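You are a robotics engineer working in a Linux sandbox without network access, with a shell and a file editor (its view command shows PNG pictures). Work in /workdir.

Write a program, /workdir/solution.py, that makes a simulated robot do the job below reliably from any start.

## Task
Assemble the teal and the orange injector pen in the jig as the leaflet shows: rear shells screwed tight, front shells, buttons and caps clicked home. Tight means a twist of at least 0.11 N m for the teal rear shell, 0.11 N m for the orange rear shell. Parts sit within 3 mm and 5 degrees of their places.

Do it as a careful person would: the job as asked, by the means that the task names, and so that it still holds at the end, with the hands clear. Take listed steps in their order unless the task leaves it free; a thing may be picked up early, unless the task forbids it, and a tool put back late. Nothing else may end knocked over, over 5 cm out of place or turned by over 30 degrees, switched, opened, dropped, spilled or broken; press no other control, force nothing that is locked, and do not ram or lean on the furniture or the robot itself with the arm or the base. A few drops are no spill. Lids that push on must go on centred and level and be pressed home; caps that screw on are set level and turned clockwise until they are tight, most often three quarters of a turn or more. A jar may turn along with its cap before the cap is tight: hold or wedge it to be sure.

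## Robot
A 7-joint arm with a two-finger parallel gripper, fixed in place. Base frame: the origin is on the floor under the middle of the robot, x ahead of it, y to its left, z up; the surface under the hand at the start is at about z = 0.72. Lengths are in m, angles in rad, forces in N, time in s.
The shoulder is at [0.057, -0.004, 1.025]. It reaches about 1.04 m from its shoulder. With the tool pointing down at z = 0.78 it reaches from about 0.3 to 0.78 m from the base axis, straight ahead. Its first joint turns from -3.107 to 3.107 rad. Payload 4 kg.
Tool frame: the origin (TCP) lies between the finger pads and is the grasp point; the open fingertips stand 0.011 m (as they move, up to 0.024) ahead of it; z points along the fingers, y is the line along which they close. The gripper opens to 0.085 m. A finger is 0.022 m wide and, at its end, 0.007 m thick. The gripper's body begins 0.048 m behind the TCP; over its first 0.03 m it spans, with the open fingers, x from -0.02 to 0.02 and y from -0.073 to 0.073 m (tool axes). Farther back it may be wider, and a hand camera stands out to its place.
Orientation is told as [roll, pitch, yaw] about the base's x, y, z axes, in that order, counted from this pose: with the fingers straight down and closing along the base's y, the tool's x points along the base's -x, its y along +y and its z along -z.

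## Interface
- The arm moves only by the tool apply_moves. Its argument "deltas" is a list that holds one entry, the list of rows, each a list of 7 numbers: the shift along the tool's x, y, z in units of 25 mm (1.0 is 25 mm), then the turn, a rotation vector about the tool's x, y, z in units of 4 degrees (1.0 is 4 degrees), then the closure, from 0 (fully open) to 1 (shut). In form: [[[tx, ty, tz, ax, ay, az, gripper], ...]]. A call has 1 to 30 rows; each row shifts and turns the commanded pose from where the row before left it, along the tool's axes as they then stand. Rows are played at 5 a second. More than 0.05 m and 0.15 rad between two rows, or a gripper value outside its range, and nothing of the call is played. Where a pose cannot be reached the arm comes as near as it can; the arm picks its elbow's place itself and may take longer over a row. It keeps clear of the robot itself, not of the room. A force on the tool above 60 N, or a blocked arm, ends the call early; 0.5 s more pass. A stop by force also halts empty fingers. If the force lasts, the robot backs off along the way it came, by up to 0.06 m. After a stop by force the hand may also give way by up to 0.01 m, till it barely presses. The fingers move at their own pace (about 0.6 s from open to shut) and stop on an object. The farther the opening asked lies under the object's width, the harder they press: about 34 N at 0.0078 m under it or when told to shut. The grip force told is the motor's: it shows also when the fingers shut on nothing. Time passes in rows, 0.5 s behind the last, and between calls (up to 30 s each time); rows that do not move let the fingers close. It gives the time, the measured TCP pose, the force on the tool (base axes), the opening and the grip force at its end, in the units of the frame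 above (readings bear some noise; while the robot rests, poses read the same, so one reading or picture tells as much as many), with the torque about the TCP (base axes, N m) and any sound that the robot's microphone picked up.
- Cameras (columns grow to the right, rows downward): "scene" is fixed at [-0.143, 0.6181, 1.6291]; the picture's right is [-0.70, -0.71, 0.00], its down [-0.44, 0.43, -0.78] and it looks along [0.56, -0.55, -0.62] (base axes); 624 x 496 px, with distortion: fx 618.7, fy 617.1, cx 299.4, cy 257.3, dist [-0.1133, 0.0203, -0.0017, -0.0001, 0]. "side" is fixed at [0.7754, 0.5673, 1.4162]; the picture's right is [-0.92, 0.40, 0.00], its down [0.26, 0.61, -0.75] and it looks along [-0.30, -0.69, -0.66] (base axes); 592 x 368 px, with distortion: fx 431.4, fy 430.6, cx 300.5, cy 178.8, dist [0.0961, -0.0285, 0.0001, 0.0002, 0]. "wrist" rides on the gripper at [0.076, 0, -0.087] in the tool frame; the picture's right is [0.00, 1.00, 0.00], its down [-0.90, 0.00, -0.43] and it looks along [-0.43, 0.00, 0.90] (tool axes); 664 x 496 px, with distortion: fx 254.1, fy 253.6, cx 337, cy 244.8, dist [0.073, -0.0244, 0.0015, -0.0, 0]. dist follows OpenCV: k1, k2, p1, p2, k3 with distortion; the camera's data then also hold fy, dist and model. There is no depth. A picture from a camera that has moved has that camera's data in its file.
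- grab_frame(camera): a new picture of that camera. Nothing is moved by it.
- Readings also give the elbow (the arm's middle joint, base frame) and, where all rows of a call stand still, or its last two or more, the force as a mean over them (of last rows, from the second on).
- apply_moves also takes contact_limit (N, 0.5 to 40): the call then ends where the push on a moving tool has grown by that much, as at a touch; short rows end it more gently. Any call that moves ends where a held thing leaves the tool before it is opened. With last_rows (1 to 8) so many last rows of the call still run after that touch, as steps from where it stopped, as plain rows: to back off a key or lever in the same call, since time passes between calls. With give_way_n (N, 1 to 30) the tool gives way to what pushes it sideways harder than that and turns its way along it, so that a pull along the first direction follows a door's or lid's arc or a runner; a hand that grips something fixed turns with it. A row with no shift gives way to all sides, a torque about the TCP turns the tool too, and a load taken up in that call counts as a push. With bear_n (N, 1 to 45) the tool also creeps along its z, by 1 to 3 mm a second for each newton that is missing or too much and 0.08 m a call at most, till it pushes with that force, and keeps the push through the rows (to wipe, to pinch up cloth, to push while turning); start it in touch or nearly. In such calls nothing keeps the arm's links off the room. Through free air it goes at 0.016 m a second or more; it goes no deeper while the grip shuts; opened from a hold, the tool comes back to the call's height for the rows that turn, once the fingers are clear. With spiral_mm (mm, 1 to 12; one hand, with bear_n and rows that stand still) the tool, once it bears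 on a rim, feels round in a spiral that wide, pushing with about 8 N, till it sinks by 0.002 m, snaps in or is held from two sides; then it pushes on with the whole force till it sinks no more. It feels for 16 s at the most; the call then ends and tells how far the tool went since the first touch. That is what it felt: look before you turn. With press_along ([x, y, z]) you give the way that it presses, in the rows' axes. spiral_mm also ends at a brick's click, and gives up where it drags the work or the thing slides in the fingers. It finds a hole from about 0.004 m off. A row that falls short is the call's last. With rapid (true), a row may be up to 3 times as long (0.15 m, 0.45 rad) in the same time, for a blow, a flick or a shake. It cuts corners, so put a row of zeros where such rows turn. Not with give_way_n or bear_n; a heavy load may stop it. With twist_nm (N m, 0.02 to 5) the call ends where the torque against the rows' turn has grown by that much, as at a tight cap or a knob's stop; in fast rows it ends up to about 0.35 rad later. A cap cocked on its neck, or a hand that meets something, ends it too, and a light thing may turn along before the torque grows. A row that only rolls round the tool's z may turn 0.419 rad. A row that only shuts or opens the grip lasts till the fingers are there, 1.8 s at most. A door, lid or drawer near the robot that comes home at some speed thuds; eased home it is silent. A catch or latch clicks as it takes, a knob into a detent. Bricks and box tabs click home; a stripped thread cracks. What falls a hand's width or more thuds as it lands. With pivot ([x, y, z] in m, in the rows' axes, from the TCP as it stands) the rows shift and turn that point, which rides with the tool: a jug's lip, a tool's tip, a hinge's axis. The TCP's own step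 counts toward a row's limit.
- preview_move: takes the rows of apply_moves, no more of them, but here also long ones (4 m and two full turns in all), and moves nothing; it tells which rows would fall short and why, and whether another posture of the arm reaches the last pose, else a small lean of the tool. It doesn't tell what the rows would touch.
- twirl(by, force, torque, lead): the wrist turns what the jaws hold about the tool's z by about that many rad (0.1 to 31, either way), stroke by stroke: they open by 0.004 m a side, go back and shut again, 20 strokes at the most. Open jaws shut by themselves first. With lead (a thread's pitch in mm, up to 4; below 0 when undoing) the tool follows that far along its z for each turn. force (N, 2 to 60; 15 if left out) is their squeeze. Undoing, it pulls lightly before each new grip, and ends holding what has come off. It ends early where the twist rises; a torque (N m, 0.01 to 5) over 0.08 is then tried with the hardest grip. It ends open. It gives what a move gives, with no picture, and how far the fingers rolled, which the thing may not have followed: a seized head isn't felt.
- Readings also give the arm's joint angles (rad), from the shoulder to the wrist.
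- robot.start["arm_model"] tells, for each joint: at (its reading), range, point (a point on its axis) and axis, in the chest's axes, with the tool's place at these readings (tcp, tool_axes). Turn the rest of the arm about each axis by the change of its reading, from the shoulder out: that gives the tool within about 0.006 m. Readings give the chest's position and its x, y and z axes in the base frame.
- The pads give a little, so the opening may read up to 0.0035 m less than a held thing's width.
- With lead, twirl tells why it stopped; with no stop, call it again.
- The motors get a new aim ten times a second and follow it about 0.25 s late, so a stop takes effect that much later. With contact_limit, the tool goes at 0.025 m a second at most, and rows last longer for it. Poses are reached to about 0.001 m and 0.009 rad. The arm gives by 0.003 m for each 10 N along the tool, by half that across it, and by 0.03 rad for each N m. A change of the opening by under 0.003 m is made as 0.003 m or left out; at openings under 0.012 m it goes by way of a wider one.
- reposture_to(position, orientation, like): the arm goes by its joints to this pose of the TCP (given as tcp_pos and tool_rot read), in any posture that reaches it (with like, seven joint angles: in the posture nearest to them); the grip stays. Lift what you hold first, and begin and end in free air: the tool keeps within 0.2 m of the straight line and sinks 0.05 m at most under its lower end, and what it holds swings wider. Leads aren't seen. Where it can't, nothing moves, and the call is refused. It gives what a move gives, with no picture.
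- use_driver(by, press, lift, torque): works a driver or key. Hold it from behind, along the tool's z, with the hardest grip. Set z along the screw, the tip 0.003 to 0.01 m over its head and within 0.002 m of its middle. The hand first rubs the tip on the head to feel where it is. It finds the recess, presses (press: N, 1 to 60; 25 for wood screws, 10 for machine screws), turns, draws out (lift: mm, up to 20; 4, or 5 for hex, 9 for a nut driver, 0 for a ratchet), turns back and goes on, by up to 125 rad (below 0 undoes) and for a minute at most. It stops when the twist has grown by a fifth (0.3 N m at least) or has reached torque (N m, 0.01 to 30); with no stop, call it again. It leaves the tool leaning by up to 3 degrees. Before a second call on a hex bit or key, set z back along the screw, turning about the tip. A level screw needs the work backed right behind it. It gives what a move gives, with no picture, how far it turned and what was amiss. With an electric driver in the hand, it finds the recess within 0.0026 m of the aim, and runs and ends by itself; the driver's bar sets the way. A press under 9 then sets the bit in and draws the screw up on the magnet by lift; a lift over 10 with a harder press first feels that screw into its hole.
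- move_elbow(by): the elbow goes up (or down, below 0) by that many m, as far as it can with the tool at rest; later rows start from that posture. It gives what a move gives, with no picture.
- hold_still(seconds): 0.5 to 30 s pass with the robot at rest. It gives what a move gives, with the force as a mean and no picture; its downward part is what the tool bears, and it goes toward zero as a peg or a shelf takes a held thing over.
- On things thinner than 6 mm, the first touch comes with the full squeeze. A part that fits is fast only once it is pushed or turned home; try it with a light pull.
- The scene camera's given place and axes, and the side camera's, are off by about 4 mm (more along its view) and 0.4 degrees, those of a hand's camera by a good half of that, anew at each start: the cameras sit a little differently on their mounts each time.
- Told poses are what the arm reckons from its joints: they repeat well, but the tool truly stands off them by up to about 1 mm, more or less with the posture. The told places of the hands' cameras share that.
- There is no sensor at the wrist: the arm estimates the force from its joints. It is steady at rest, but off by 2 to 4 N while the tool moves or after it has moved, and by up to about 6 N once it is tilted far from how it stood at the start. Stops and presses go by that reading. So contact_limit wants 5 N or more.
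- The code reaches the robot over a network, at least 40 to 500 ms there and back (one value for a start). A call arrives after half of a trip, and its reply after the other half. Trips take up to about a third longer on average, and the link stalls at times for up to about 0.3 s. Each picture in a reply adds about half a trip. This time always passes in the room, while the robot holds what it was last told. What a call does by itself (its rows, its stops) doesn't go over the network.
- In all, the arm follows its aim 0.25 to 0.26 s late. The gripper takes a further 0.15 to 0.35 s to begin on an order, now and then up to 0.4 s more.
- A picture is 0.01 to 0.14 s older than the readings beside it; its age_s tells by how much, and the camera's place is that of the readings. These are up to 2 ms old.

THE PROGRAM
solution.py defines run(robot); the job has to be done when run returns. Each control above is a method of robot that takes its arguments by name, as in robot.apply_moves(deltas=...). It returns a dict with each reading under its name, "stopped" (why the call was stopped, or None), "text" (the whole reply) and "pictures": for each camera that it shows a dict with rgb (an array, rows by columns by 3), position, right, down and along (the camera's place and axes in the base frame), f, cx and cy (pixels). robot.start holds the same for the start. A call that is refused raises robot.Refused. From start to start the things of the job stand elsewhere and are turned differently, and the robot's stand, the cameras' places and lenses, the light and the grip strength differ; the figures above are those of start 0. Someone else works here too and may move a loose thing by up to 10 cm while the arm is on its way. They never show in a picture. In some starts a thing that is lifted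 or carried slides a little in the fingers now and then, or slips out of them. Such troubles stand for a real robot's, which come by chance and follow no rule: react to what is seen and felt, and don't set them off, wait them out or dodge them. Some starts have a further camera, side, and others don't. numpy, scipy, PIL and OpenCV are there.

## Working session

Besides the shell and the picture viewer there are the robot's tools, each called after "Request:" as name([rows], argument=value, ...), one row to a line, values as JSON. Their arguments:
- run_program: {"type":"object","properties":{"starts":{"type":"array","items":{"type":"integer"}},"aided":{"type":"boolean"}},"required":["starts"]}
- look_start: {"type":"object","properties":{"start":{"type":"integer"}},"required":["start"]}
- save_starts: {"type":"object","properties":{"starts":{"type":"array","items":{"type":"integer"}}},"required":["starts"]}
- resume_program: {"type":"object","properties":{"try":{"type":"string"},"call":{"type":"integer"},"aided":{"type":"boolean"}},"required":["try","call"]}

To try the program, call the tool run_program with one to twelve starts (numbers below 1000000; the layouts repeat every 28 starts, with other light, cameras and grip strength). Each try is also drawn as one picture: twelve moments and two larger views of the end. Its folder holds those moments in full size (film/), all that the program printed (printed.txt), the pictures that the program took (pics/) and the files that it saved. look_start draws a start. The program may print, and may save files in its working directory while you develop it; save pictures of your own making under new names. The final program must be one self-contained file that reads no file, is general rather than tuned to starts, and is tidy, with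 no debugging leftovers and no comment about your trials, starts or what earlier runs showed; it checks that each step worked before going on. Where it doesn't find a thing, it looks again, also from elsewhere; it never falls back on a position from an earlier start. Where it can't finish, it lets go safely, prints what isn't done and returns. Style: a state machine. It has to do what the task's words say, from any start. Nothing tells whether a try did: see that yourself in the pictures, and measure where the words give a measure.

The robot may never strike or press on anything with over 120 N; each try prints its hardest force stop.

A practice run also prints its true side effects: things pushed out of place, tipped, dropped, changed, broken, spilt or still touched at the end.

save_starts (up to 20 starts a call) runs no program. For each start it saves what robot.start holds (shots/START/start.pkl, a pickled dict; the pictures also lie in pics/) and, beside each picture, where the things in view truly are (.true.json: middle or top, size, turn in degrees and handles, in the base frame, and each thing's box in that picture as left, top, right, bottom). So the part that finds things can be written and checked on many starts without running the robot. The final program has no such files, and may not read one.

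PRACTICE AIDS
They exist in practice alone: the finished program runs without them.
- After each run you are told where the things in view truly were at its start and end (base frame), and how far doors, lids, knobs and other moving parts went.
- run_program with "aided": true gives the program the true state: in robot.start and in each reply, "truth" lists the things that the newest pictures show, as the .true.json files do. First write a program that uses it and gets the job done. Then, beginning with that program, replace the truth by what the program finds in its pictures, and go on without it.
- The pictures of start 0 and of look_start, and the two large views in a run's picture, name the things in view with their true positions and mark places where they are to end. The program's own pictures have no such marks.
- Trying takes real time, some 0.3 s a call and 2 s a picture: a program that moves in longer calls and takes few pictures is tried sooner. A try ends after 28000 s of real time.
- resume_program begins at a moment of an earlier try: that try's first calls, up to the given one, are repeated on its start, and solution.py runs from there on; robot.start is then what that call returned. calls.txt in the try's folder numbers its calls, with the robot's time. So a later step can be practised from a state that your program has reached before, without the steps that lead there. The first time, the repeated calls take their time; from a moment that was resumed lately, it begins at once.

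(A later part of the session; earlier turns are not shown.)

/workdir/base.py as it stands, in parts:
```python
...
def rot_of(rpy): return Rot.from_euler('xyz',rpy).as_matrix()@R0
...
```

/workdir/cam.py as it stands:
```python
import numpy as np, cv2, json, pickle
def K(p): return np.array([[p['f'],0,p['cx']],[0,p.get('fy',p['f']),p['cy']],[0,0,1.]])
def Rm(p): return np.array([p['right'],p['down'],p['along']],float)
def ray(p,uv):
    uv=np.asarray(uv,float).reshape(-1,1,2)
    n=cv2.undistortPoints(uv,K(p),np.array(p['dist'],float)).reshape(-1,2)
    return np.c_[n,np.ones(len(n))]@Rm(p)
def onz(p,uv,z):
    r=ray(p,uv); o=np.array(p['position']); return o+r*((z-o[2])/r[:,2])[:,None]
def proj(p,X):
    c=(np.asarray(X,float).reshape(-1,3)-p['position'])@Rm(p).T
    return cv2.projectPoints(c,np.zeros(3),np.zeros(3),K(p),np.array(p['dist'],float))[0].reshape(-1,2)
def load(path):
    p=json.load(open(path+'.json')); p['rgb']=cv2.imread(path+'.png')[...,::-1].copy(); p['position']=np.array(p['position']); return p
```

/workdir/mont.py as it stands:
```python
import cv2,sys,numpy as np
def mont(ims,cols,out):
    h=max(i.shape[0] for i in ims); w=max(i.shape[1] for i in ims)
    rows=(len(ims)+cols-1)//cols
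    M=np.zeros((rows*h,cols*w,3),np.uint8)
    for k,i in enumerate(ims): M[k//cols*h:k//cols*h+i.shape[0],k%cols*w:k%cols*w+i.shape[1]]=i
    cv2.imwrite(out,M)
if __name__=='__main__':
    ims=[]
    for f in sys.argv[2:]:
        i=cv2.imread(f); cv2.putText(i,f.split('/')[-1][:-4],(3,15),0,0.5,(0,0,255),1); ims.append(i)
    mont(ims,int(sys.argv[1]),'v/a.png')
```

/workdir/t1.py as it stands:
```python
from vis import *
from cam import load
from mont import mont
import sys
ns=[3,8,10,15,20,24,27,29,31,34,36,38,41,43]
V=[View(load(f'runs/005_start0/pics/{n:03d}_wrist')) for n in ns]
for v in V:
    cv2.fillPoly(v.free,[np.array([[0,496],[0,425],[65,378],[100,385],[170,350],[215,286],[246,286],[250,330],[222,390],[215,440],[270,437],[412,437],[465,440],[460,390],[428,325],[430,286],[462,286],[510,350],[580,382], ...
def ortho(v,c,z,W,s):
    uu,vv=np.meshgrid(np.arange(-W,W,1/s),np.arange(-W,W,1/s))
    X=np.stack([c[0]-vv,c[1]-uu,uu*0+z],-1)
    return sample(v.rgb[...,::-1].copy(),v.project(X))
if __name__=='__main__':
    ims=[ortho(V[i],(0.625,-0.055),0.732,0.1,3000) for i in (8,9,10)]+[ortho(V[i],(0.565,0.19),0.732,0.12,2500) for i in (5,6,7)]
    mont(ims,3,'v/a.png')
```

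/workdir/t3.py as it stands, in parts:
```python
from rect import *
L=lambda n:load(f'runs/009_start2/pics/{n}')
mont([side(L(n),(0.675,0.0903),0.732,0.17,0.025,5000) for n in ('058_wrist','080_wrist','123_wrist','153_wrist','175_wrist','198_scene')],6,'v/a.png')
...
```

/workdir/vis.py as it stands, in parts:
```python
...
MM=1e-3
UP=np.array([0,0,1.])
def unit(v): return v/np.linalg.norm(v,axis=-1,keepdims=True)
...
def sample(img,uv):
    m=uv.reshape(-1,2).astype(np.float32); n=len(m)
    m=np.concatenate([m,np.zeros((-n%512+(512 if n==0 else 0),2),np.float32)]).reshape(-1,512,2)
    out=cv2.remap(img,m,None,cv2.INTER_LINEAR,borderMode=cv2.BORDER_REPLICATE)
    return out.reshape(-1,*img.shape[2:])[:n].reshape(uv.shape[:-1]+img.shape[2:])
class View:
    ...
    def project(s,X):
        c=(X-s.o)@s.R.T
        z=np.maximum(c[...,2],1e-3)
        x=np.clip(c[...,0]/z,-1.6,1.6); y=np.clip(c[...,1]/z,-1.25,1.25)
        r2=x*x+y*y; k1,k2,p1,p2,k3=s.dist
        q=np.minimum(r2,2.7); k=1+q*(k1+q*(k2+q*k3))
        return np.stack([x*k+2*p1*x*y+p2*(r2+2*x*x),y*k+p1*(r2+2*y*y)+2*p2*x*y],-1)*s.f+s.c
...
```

View /workdir/v/b.png

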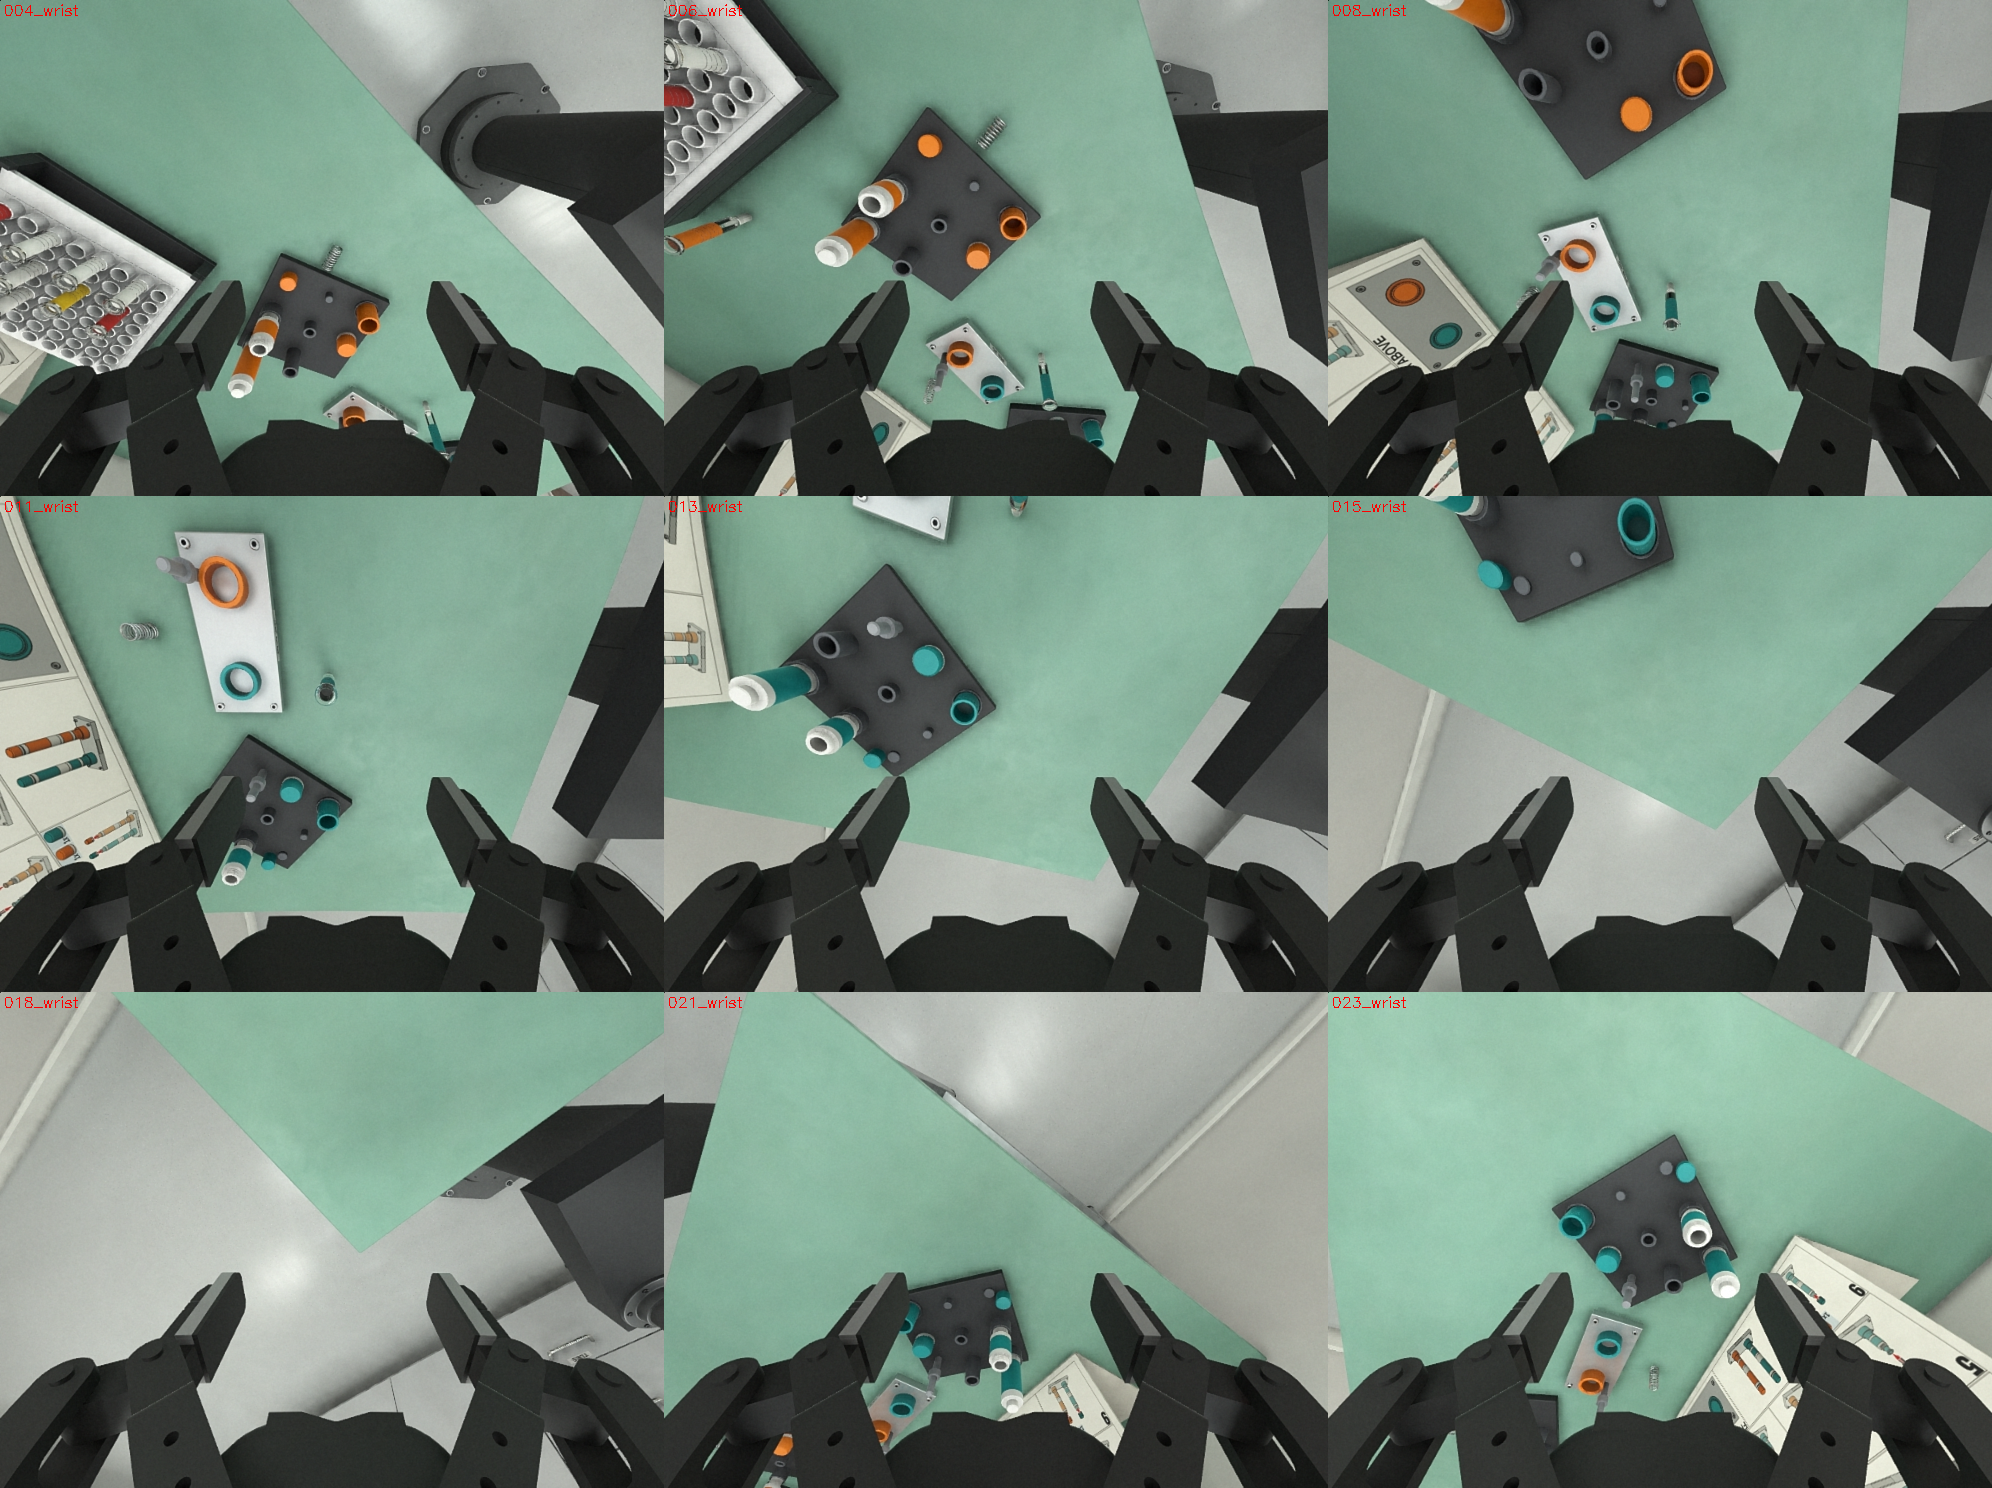

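View /workdir/v/a.png

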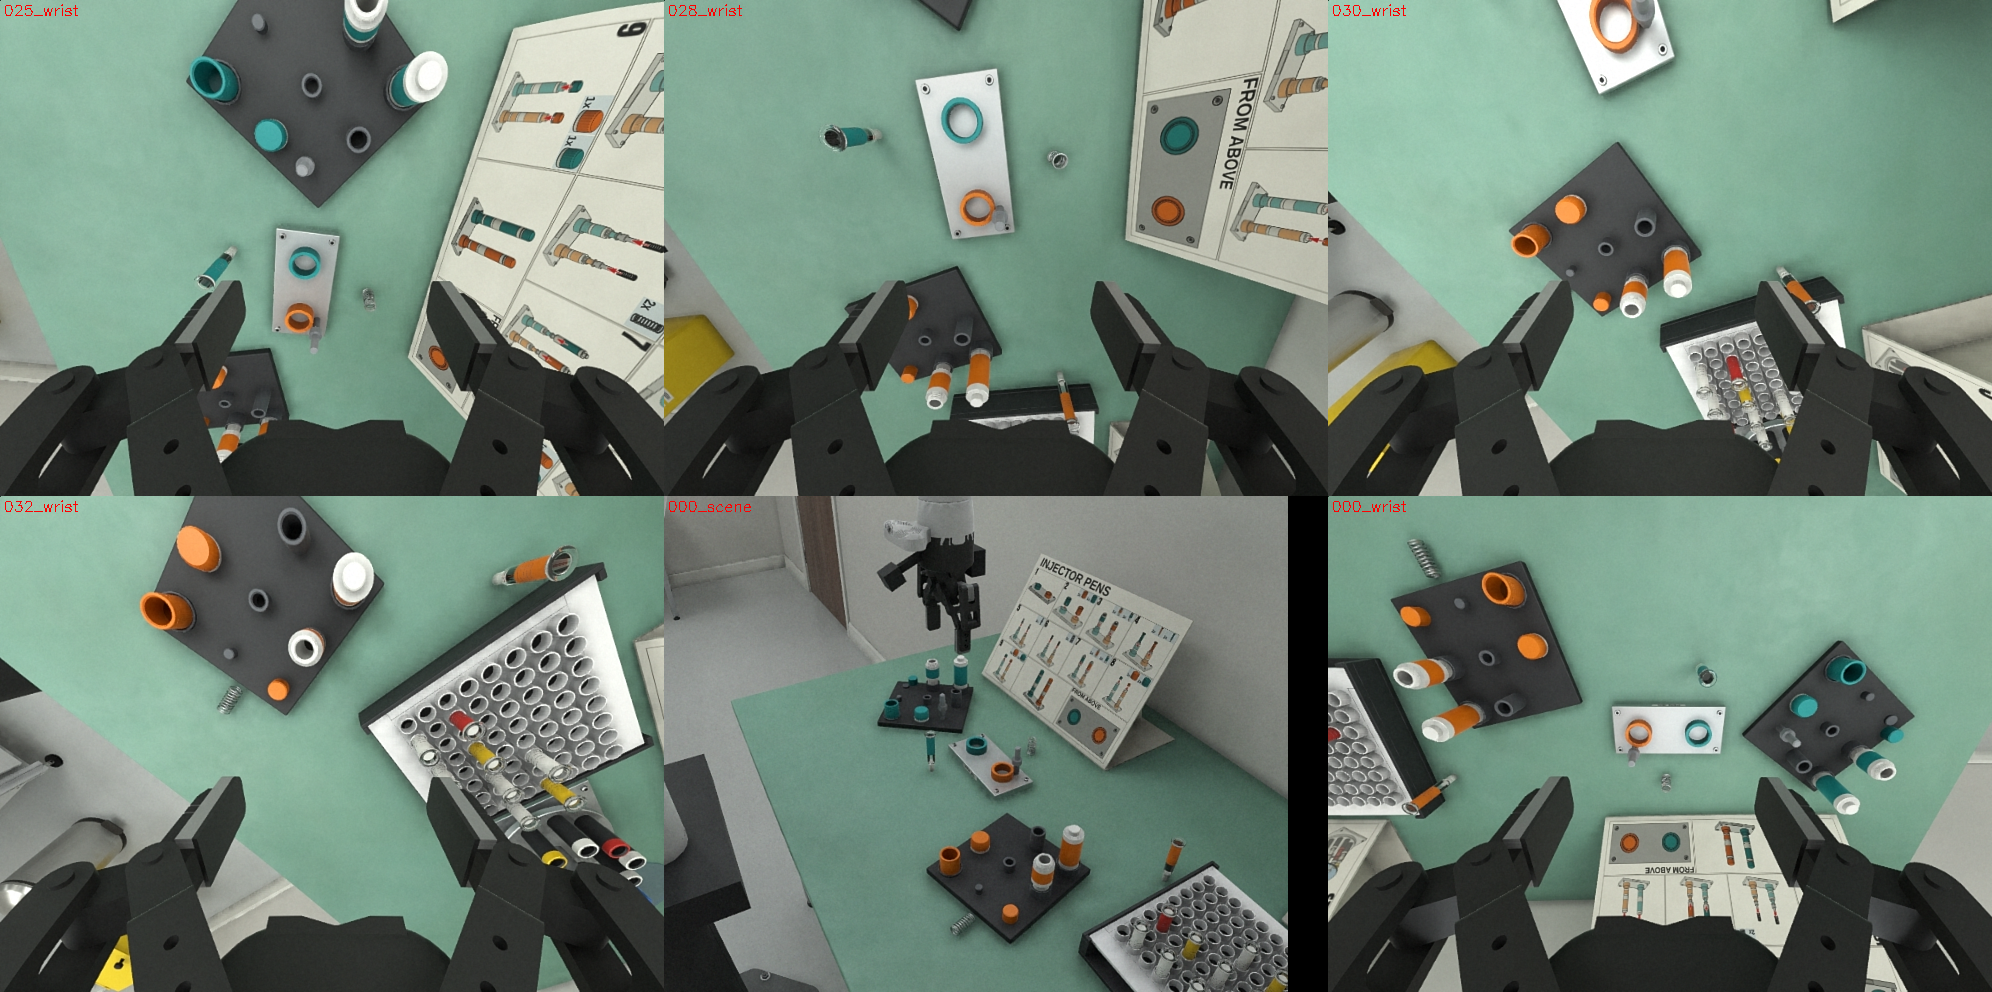

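```bash
cd /workdir && ls runs/009_start2/pics | tail -32 | grep png | tr '\n' ' '; tail -12 runs/009_start2/printed.txt | grep '^G' | cut -c1-200; python3 - <<'E'
import pickle,json
s=pickle.load(open('shots/0/start.pkl','rb'))
print(s.keys()); print(json.dumps(s['arm_model'])[:1800])
E
```

```text
189_wrist.png 191_wrist.png 193_wrist.png 197_wrist.png 198_scene.png 201_side.png 202_scene.png 203_wrist.png 205_side.png 206_scene.png 207_wrist.png 209_side.png 210_scene.png 211_wrist.png 213_side.png 214_scene.png dict_keys(['stopped', 'text', 'time', 'tcp_pos', 'tool_rot', 'contact_force', 'moment', 'width', 'finger_force', 'joint angles', 'elbow', 'chest position', 'chest axes', 'pictures', 'arm_model'])
{"at": [-0.70721, 0.49882, 0.09774, 1.43292, -0.05079, 1.213, -2.33089], "range": [[-3.05433, 3.05433], [-2.19911, 2.19911], [-3.05433, 3.05433], [0.03491, 2.53073], [-3.05433, 3.05433], [-2.04204, 2.04204], [-3.05433, 3.05433]], "point": [[0.06, 0.0, -0.1284], [0.0565, -0.0041, 0.0], [0.1289, -0.0743, 0.1847], [0.2099, -0.1353, 0.3692], [0.349, -0.2722, 0.2957], [0.4174, -0.344, 0.2586], [0.4176, -0.3437, 0.0911]], "axis": [[0.0, 0.0, 1.0], [0.6497, 0.7602, 0.0], [-0.3637, 0.3108, -0.8781], [0.7117, 0.7009, -0.0467], [-0.6453, 0.6786, 0.3509], [0.7249, 0.6889, 0.0008], [-0.0001, -0.001, 1.0]], "slides": [false, false, false, false, false, false, false], "tcp": [0.4176, -0.3435, -0.0509], "tool_axes": [[-1.0, 0.0002, -0.0001], [0.0002, 1.0, 0.001], [0.0001, 0.001, -1.0]]}
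```

```bash
cd /workdir && grep '^G' runs/009_start2/printed.txt | cut -c1-160; cat > t4.py <<'E'
from vis import *
from cam import load
from base import rot_of
from mont import mont
import json
def pose(n):
    p=json.load(open(f'runs/009_start2/pics/{n}_wrist.json'))
    y=np.array(p['right']); 
    z=-0.43*np.array(p['down'])+0.903*np.array(p['along']); z/=np.linalg.norm(z); x=np.cross(y,z)
    R=np.c_[x,y,z]; return np.array(p['position'])-R@[0.076,0,-0.087],R
def rect(v,p,R,ax,s=2400):
    uu,vv=np.meshgrid(np.arange(-0.13,0.13,1/s),np.arange(-0.26,0.04,1/s))
    X=p+uu[...,None]*R[:,ax]+vv[...,None]*R[:,2]
    im=sample(v.rgb[...,::-1].copy(),v.project(X))
    im=np.clip((im/255.)**0.6*255,0,255).astype(np.uint8)
    for k in range(-120,130,20):
        cv2.line(im,(int((k/1e3+0.13)*s),0),(int((k/1e3+0.13)*s),8),(0,0,255)); cv2.putText(im,str(k),(int((k/1e3+0.13)*s)-10,20),0,0.35,(0,0,255))
    for k in range(-240,40,20):
        cv2.line(im,(0,int((k/1e3+0.26)*s)),(8,int((k/1e3+0.26)*s)),(0,0,255)); cv2.putText(im,str(k),(10,int((k/1e3+0.26)*s)+3),0,0.35,(0,0,255))
    return im
p,R=pose(203); print(p,R)
ims=[]
for n in ('201_side','205_side','209_side'):
    ims.append(rect(View(load('runs/009_start2/pics/'+n)),p,R,1))
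R2=rot_of([0,0,4.27])
ims.append(rect(View(load('runs/009_start2/pics/213_side')),p,R2,0))
ims.append(rect(View(load('runs/009_start2/pics/214_scene')),p,R2,1))
ims.append(rect(View(load('runs/009_start2/pics/210_scene')),p,R,0))
mont(ims,3,'v/a.png')
for n in ('201_side','210_scene'): print((np.array(load('runs/009_start2/pics/'+n)['position'])-p)@R,(np.array(load('runs/009_start2/pics/'+n)['position'])-p)@R2)
E
python3 t4.py
```

```text
G t 372.8 p [0.6032, 0.2917, 1.1118] r [-0.002, 0.0, 2.71] F [1.4, 1.2, 0.1] M [-0.02, -0.01, 0.32] w 0.0851 ff 0.1 stop None {'mean force': [1.33, 1.36, 1.05]}
G t 374.4 p [0.6033, 0.2917, 1.1114] r [0.0, 0.0, 2.71] F [1.5, 1.1, 0.3] M [-0.01, 0.04, 0.31] w 0.0453 ff 0.0 stop None {'mean force': [1.52, 1.2, 0.25]} []
G t 375.8 p [0.6033, 0.2917, 1.1114] r [0.0, 0.0, 2.71] F [1.6, 1.3, 0.3] M [-0.04, 0.05, 0.33] w 0.0103 ff 0.1 stop None {'mean force': [1.54, 1.2, 0.22]} []
G t 379.3 p [0.6031, 0.2916, 1.1109] r [0.002, -0.002, -1.996] F [2.1, -0.4, 0.2] M [0.27, 0.18, 0.05] w 0.0103 ff 0.1 stop None {} []
[0.6030391  0.29179312 1.11176606] [[ 9.09199801e-01 -4.16400000e-01 -7.09356784e-04]
 [-4.16399622e-01 -9.09200000e-01  5.37391503e-04]
 [-8.68717009e-04 -3.00000000e-04 -9.99999604e-01]]
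[-0.12324916  0.95107534 -0.19491072] [-0.95262795 -0.11078443 -0.19483394]
[-0.58440426 -0.18697574 -0.19429023] [ 0.17935375 -0.58659057 -0.19483394]
```

View /workdir/v/a.png

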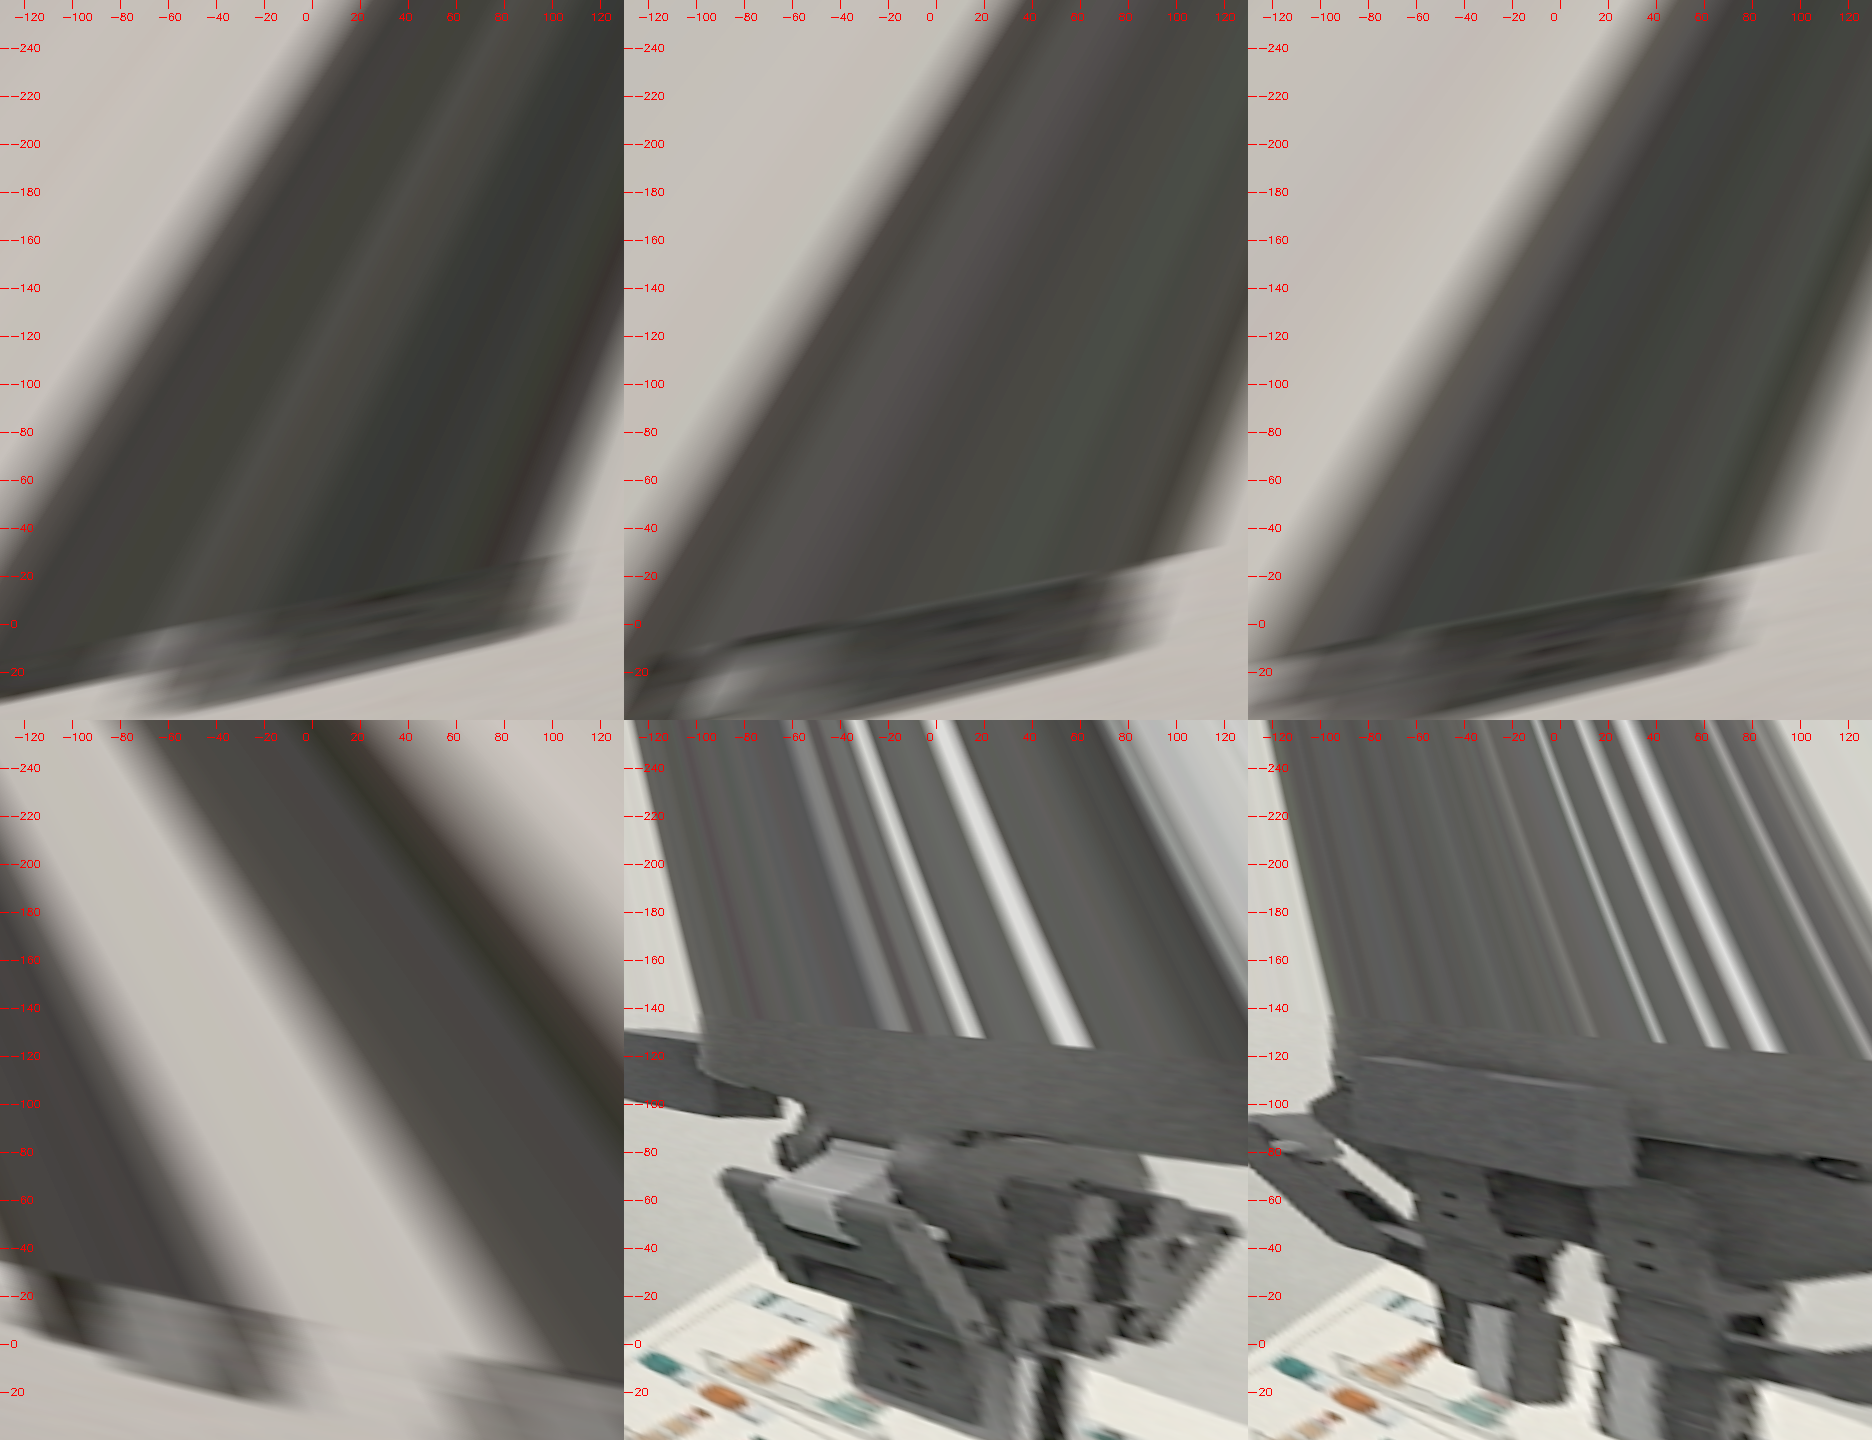

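```bash
cd /workdir && cat > t4.py <<'E'
from vis import *
from base import rot_of
from mont import mont
import pickle
def rect(v,p,R,ax,s=1600):
    uu,vv=np.meshgrid(np.arange(-0.15,0.15,1/s),np.arange(-0.32,0.04,1/s))
    X=p+uu[...,None]*R[:,ax]+vv[...,None]*R[:,2]
    im=sample(v.rgb[...,::-1].copy(),v.project(X))
    im=np.clip((im/255.)**0.6*255,0,255).astype(np.uint8)
    for k in range(-140,150,20):
        cv2.line(im,(int((k/1e3+0.15)*s),0),(int((k/1e3+0.15)*s),8),(0,0,255)); cv2.putText(im,str(k),(int((k/1e3+0.15)*s)-10,20),0,0.3,(0,0,255))
    for k in range(-300,40,20):
        cv2.line(im,(0,int((k/1e3+0.32)*s)),(8,int((k/1e3+0.32)*s)),(0,0,255)); cv2.putText(im,str(k),(10,int((k/1e3+0.32)*s)+3),0,0.3,(0,0,255))
    return im
c=[]
for n in range(28):
    s=pickle.load(open(f'shots/{n}/start.pkl','rb')); p=np.array(s['tcp_pos']); R=rot_of(s['tool_rot'])
    for k,pic in s['pictures'].items():
        if k=='wrist': continue
        v=View(pic); d=(v.o-p)@R; uv=v.project(p-0.2*R[:,2]); 
        if 0<uv[1] and 30<uv[0]<560:
            c.append((abs(d[1])/np.linalg.norm(d),abs(d[0])/np.linalg.norm(d),n,k,v,p,R,d))
ims=[]
for i,ax in ((0,0),(1,1)):
    for e in sorted(c,key=lambda e:-e[i])[:4]:
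        print(e[:4],e[7].round(2)); ims.append(rect(e[4],e[5],e[6],ax))
mont(ims,4,'v/a.png')
E
python3 t4.py
```

```text
(np.float64(0.9432782827930773), np.float64(0.05507266133075829), 8, 'scene') [-0.06 -0.96 -0.33]
(np.float64(0.9261383459439912), np.float64(0.10176941957056099), 12, 'scene') [ 0.08 -0.72 -0.28]
(np.float64(0.9006970928036242), np.float64(0.000562877049976216), 6, 'scene') [ 0.    0.96 -0.46]
(np.float64(0.8763210785948928), np.float64(0.34379803603258313), 17, 'scene') [ 0.34 -0.86 -0.33]
(np.float64(0.5526878830898291), np.float64(0.6620870087757925), 21, 'side') [ 0.66  0.55 -0.5 ]
(np.float64(0.717412049324872), np.float64(0.5329459778571328), 2, 'scene') [ 0.31  0.42 -0.26]
(np.float64(0.5656361904682312), np.float64(0.47060499533833017), 18, 'side') [ 0.77  0.92 -1.1 ]
(np.float64(0.793787060291481), np.float64(0.450391826520559), 17, 'side') [ 0.77 -1.36 -0.7 ]
```

View /workdir/v/a.png

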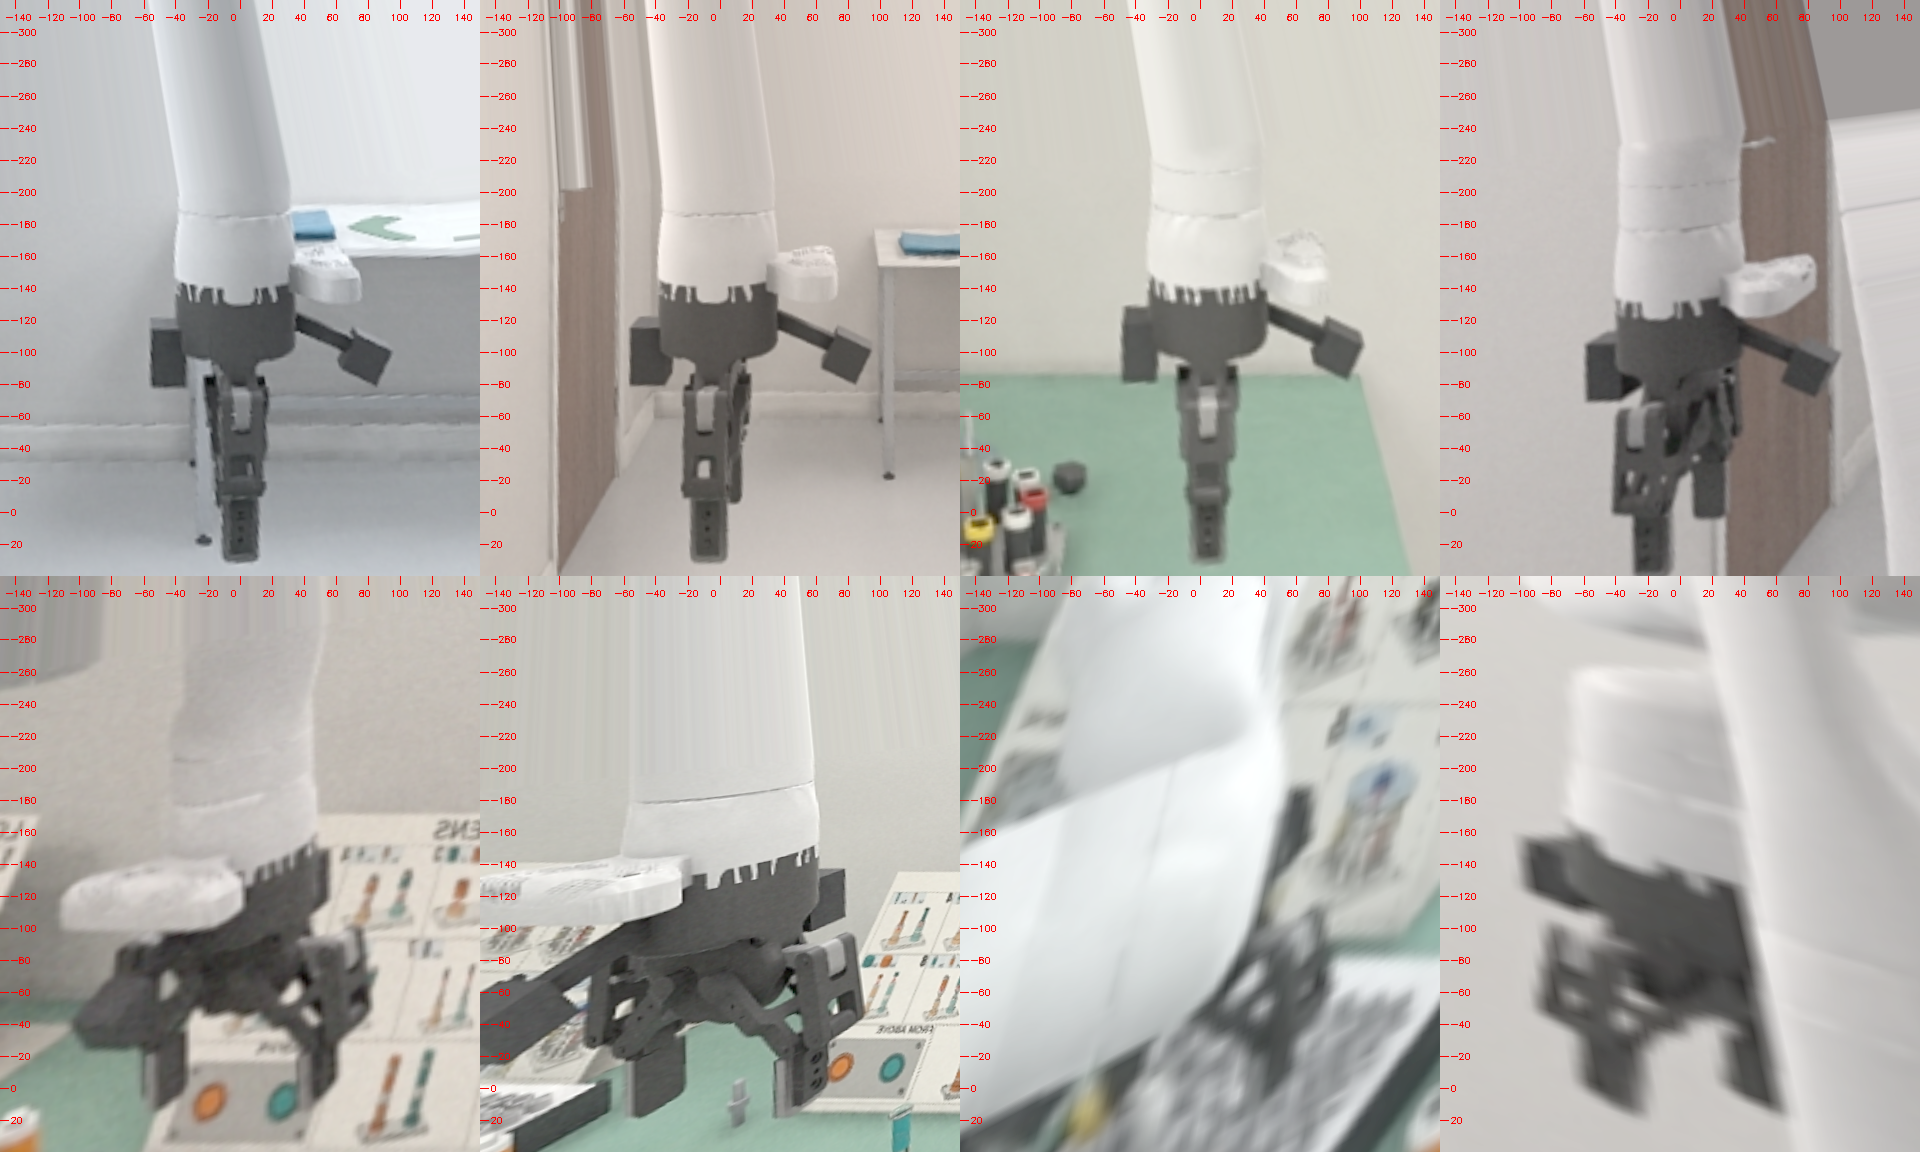

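```bash
cd /workdir
cat > data.py <<'E'
import glob,json,pickle,numpy as np
from cam import load
STARTS=[1,3,6,7,11,14,15,16,20,23,24,26]
KIND={'nose cap':'nose','front shell':'front','labelled syringe':'syringe','plunger rod':'rod','drive spring':'spring','rear shell':'rear','trigger button':'button','safety cap':'safety'}
def split(name):
    w=name.split(' ',1)
    return (KIND[w[1]],w[0]) if w[0] in('teal','orange') else (KIND.get(name),None)
def truth(n):
    out=[]
    for f in sorted(glob.glob(f'shots/{n%28}/pics/*.true.json')):
        for t in json.load(open(f))['things']:
            if not any(o['name']==t['name'] and np.allclose(o['centre'],t['centre'],atol=.003) for o in out): out.append(t)
    return out
def survey(n,run='014'):
    return [load(f[:-4]) for f in sorted(glob.glob(f'runs/{run}_start{n}/pics/*_wrist.png'))]
E
cat > t5.py <<'E'
from vis import *
from data import *
from t1 import *
import collections
POLY=np.array([[0,496],[0,425],[65,378],[100,385],[170,350],[215,286],[246,286],[250,330],[222,390],[215,440],[270,437],[412,437],[465,440],[460,390],[428,325],[430,286],[462,286],[510,350],[580,382],[615,378],[664,410],[664,496]])
probe={'nose':[(16,14.5,'hue')],'front':[(45,14.6,'hue'),(59,14.6,'white')],'rear':[(45,14.6,'hue'),(72,14.6,'white')],'safety':[(22,0,'huetop')],'button':[(16,0,'huetop')],'syringe':[(60,7.3,'label'),(10,4.5,'shield'),(30,7,'glass')],'rod':[(45,5,'rod'),(57,0,'rodtop')],'spring':[(17,7,'spring')]}
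S=collections.defaultdict(list)
for n in STARTS:
    T=truth(n); tabs=[]
    for p in survey(n)[1:]:
        v=View(p); I=v.img; r,g,b=I[...,0]+1,I[...,1]+1,I[...,2]+1
        m=(r/g>0.55)&(r/g<0.87)&(b/g>0.62)&(b/g<0.98)&(g>70); m[280:]=0
        if m.mean()<0.03: continue
        tab=np.median(I[m],0); tabs.append(tab); N=I/tab
        S['table'].append(N[m][::997])
        for t in T:
            k,c=split(t['name'])
            if t['tilt']>5: continue
            b0=np.array([*t['centre'][:2],t['foot_top_z'][0]]); w=unit((v.o-b0)*[1,1,0]); el=np.degrees(np.arcsin(unit(v.o-b0)[2]))
            for h,rr,name in probe[k]:
                if rr and el>62: continue
                uv=v.project(b0+h*MM*UP+rr*MM*w)
                if 5<uv[0]<659 and 5<uv[1]<275: S[(c or '')+name if name in('hue','huetop','label') else name].append(sample(N,uv[None]))
    tabs=np.array(tabs); print(n,len(T),tabs.min(0).round(),tabs.max(0).round(),(np.median(tabs/tabs[:,1:2],0)).round(3),p['rgb'].shape,p['f'],p['cx'],p['cy'],p['dist'])
for k,x in S.items():
    x=np.concatenate(x); q=[5,25,50,75,95]
    print(f'{k:14s}',len(x),'G',np.percentile(x[:,1],q).round(2),'logR/G',np.percentile(np.log((x[:,0]+.02)/(x[:,1]+.02)),q).round(2),'logB/G',np.percentile(np.log((x[:,2]+.02)/(x[:,1]+.02)),q).round(2))
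E
python3 t5.py
```

```text
1 16 [134. 171. 146.] [156. 197. 170.] [0.796 1.    0.861] (496, 664, 3) 254.1 337.0 244.8 [0.073, -0.0244, 0.0015, -0.0, 0]
3 16 [118. 155. 138.] [169. 217. 195.] [0.781 1.    0.895] (496, 664, 3) 254.1 337.0 244.8 [0.073, -0.0244, 0.0015, -0.0, 0]
6 16 [118. 156. 133.] [149. 193. 165.] [0.771 1.    0.86 ] (496, 664, 3) 254.1 337.0 244.8 [0.073, -0.0244, 0.0015, -0.0, 0]
7 16 [ 96. 129. 119.] [137. 179. 167.] [0.756 1.    0.932] (496, 664, 3) 254.1 337.0 244.8 [0.073, -0.0244, 0.0015, -0.0, 0]
11 16 [121. 159. 139.] [159. 203. 178.] [0.781 1.    0.877] (496, 664, 3) 254.1 337.0 244.8 [0.073, -0.0244, 0.0015, -0.0, 0]
14 16 [115. 148. 127.] [143. 183. 159.] [0.787 1.    0.865] (496, 664, 3) 254.1 337.0 244.8 [0.073, -0.0244, 0.0015, -0.0, 0]
15 16 [111. 138. 123.] [129. 157. 142.] [0.811 1.    0.896] (496, 664, 3) 254.1 337.0 244.8 [0.073, -0.0244, 0.0015, -0.0, 0]
16 16 [125. 163. 143.] [152. 198. 174.] [0.768 1.    0.878] (496, 664, 3) 254.1 337.0 244.8 [0.073, -0.0244, 0.0015, -0.0, 0]
20 16 [102. 127. 104.] [142. 172. 145.] [0.825 1.    0.837] (496, 664, 3) 254.1 337.0 244.8 [0.073, -0.0244, 0.0015, -0.0, 0]
23 16 [117. 144. 123.] [144. 179. 152.] [0.804 1.    0.851] (496, 664, 3) 254.1 337.0 244.8 [0.073, -0.0244, 0.0015, -0.0, 0]
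24 16 [106. 138. 121.] [137. 176. 156.] [0.772 1.    0.883] (496, 664, 3) 254.1 337.0 244.8 [0.073, -0.0244, 0.0015, -0.0, 0]
26 16 [125. 163. 144.] [149. 191. 170.] [0.784 1.    0.89 ] (496, 664, 3) 254.1 337.0 244.8 [0.073, -0.0244, 0.0015, -0.0, 0]
table          17380 G [0.73 0.94 1.   1.04 1.1 ] logR/G [-0.04 -0.01 -0.    0.01  0.03] logB/G [-0.02 -0.01  0.    0.01  0.02]
tealhuetop     72 G [0.87 0.94 0.98 1.01 1.07] logR/G [-0.83 -0.74 -0.64 -0.56 -0.38] logB/G [0.1  0.11 0.11 0.11 0.12]
shield         31 G [0.63 0.78 0.84 0.91 0.99] logR/G [0.12 0.16 0.19 0.21 0.26] logB/G [0.02 0.04 0.05 0.06 0.08]
rod            21 G [0.49 0.58 0.63 0.65 0.75] logR/G [0.14 0.15 0.16 0.17 0.23] logB/G [0.09 0.09 0.1  0.11 0.12]
rodtop         56 G [0.85 0.92 0.99 1.02 1.09] logR/G [0.18 0.21 0.22 0.23 0.24] logB/G [0.1  0.12 0.13 0.14 0.14]
spring         30 G [0.47 0.6  0.63 0.68 0.76] logR/G [0.1  0.15 0.17 0.19 0.23] logB/G [0.03 0.06 0.07 0.09 0.11]
tealhue        44 G [0.4  0.44 0.48 0.52 0.6 ] logR/G [-1.45 -1.34 -1.27 -1.16 -1.04] logB/G [0.07 0.09 0.1  0.1  0.12]
white          47 G [0.58 0.79 0.94 1.06 1.1 ] logR/G [-0.29  0.19  0.24  0.29  0.57] logB/G [-0.2   0.06  0.07  0.08  0.09]
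orangelabel    7 G [0.45 0.48 0.54 0.59 0.66] logR/G [0.77 0.83 0.83 0.85 0.89] logB/G [-1.03 -0.84 -0.8  -0.76 -0.71]
glass          25 G [0.25 0.29 0.4  0.57 0.93] logR/G [-0.05  0.    0.07  0.15  0.23] logB/G [-0.05 -0.03 -0.    0.04  0.07]
orangehue      43 G [0.35 0.43 0.46 0.5  0.57] logR/G [0.89 0.91 0.92 0.95 0.98] logB/G [-1.85 -1.64 -1.5  -1.3  -1.03]
orangehuetop   70 G [0.75 0.81 0.84 0.87 0.91] logR/G [0.68 0.73 0.78 0.81 0.87] logB/G [-1.06 -0.83 -0.72 -0.59 -0.46]
teallabel      8 G [0.51 0.53 0.58 0.63 0.68] logR/G [-0.91 -0.88 -0.83 -0.78 -0.72] logB/G [0.08 0.08 0.09 0.1  0.1 ]
```

```bash
cd /workdir && python3 - <<'E'
from data import *
import collections
for n in range(28):
    T=truth(n); s=''
    for t in T:
        k,c=split(t['name']); r=np.hypot(*t['centre'][:2])
        if t['tilt']>1 or min(abs(t['foot_top_z'][0]-z) for z in(.72,.732))>0.0015 or r>0.76: s+=f" {k}({t['centre'][0]:.2f},{t['centre'][1]:.2f}) r{r:.2f}"+(f" tilt{t['tilt']} z{t['foot_top_z']}" if t['tilt']>1 or min(abs(t['foot_top_z'][0]-z) for z in(.72,.732))>0.0015 else '')
    P=np.array([t['centre'][:2] for t in T]); D=np.linalg.norm(P[:,None]-P,axis=2)+np.eye(len(P))
    i,j=np.unravel_index(D.argmin(),D.shape)
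    print(n,len(T),'closest',split(T[i]['name'])[0],split(T[j]['name'])[0],round(D.min()*1e3),s)
E
```

```text
0 16 closest spring spring 51  rod(0.75,-0.23) r0.79 rear(0.71,-0.34) r0.79
1 16 closest nose safety 61  spring(0.76,0.28) r0.81
2 16 closest spring safety 58  rod(0.80,-0.14) r0.81
3 16 closest syringe rod 47  syringe(0.80,-0.12) r0.81 rod(0.71,-0.28) r0.76 front(0.73,0.32) r0.79 rear(0.79,0.31) r0.85 rear(0.77,-0.23) r0.80
4 16 closest rod button 42  spring(0.77,0.20) r0.80
5 16 closest front button 60  spring(0.80,0.36) r0.88 syringe(0.76,-0.11) r0.76 front(0.74,-0.22) r0.78 rear(0.80,-0.20) r0.82
6 16 closest rod rear 44  rod(0.74,0.27) r0.79 rod(0.74,-0.22) r0.78 tilt90 z[0.718, 0.74]
7 16 closest rod spring 46  rod(0.78,-0.04) r0.78 rear(0.75,-0.29) r0.81
8 16 closest rod syringe 50  spring(0.77,0.17) r0.79 syringe(0.77,0.11) r0.78 rear(0.74,-0.17) r0.76
9 16 closest syringe spring 49  spring(0.79,0.37) r0.87 rod(0.78,0.05) r0.78 spring(0.76,0.12) r0.77
10 16 closest spring syringe 44  rod(0.71,0.40) r0.82 spring(0.77,0.10) r0.78 rear(0.73,-0.22) r0.77
11 16 closest syringe rod 43  spring(0.82,0.15) r0.84 rear(0.77,-0.24) r0.81
12 16 closest rod rod 39  rear(0.81,0.13) r0.82 front(0.65,-0.45) r0.79 rear(0.71,-0.47) r0.85 safety(0.69,-0.34) r0.77
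13 16 closest rod button 48  syringe(0.76,0.13) r0.77 spring(0.75,0.25) r0.79
14 16 closest nose syringe 45  rod(0.73,-0.32) r0.80
15 16 closest nose syringe 61  spring(0.73,0.26) r0.78 rod(0.50,-0.15) r0.52 tilt90 z[0.716, 0.742]
16 16 closest rod safety 43  syringe(0.71,-0.41) r0.82 spring(0.41,-0.34) r0.53 tilt90 z[0.718, 0.738]
17 16 closest spring rear 41  rod(0.71,0.32) r0.78
18 16 closest syringe spring 42 
19 16 closest nose safety 49  syringe(0.77,0.26) r0.81 rod(0.79,0.33) r0.86 rear(0.71,0.33) r0.78 rear(0.72,-0.23) r0.76
20 16 closest front rear 45  syringe(0.78,0.42) r0.89 front(0.60,0.46) r0.76 rear(0.67,0.47) r0.81
21 16 closest syringe button 37  front(0.72,0.24) r0.76 rear(0.78,0.22) r0.81 front(0.73,-0.36) r0.82 rear(0.79,-0.36) r0.87 safety(0.74,-0.24) r0.78
22 16 closest front button 45  rod(0.66,0.42) r0.78 rod(0.76,-0.19) r0.78 front(0.69,0.35) r0.77 rear(0.75,0.34) r0.82
23 16 closest front rear 61  syringe(0.85,0.28) r0.90 syringe(0.83,-0.04) r0.83 rear(0.77,0.23) r0.81 rear(0.69,-0.38) r0.79
24 16 closest nose safety 62  syringe(0.86,0.26) r0.90 spring(0.78,0.18) r0.80 front(0.73,0.40) r0.83 rear(0.79,0.39) r0.88 button(0.67,0.41) r0.78 safety(0.71,0.28) r0.76 rear(0.75,-0.20) r0.77
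25 16 closest spring front 39  rod(0.77,0.22) r0.80 syringe(0.77,-0.06) r0.77 rear(0.70,0.33) r0.78
26 16 closest front button 60  spring(0.60,0.20) r0.63 tilt90 z[0.718, 0.738]
27 16 closest syringe spring 39  rear(0.68,0.40) r0.79
```

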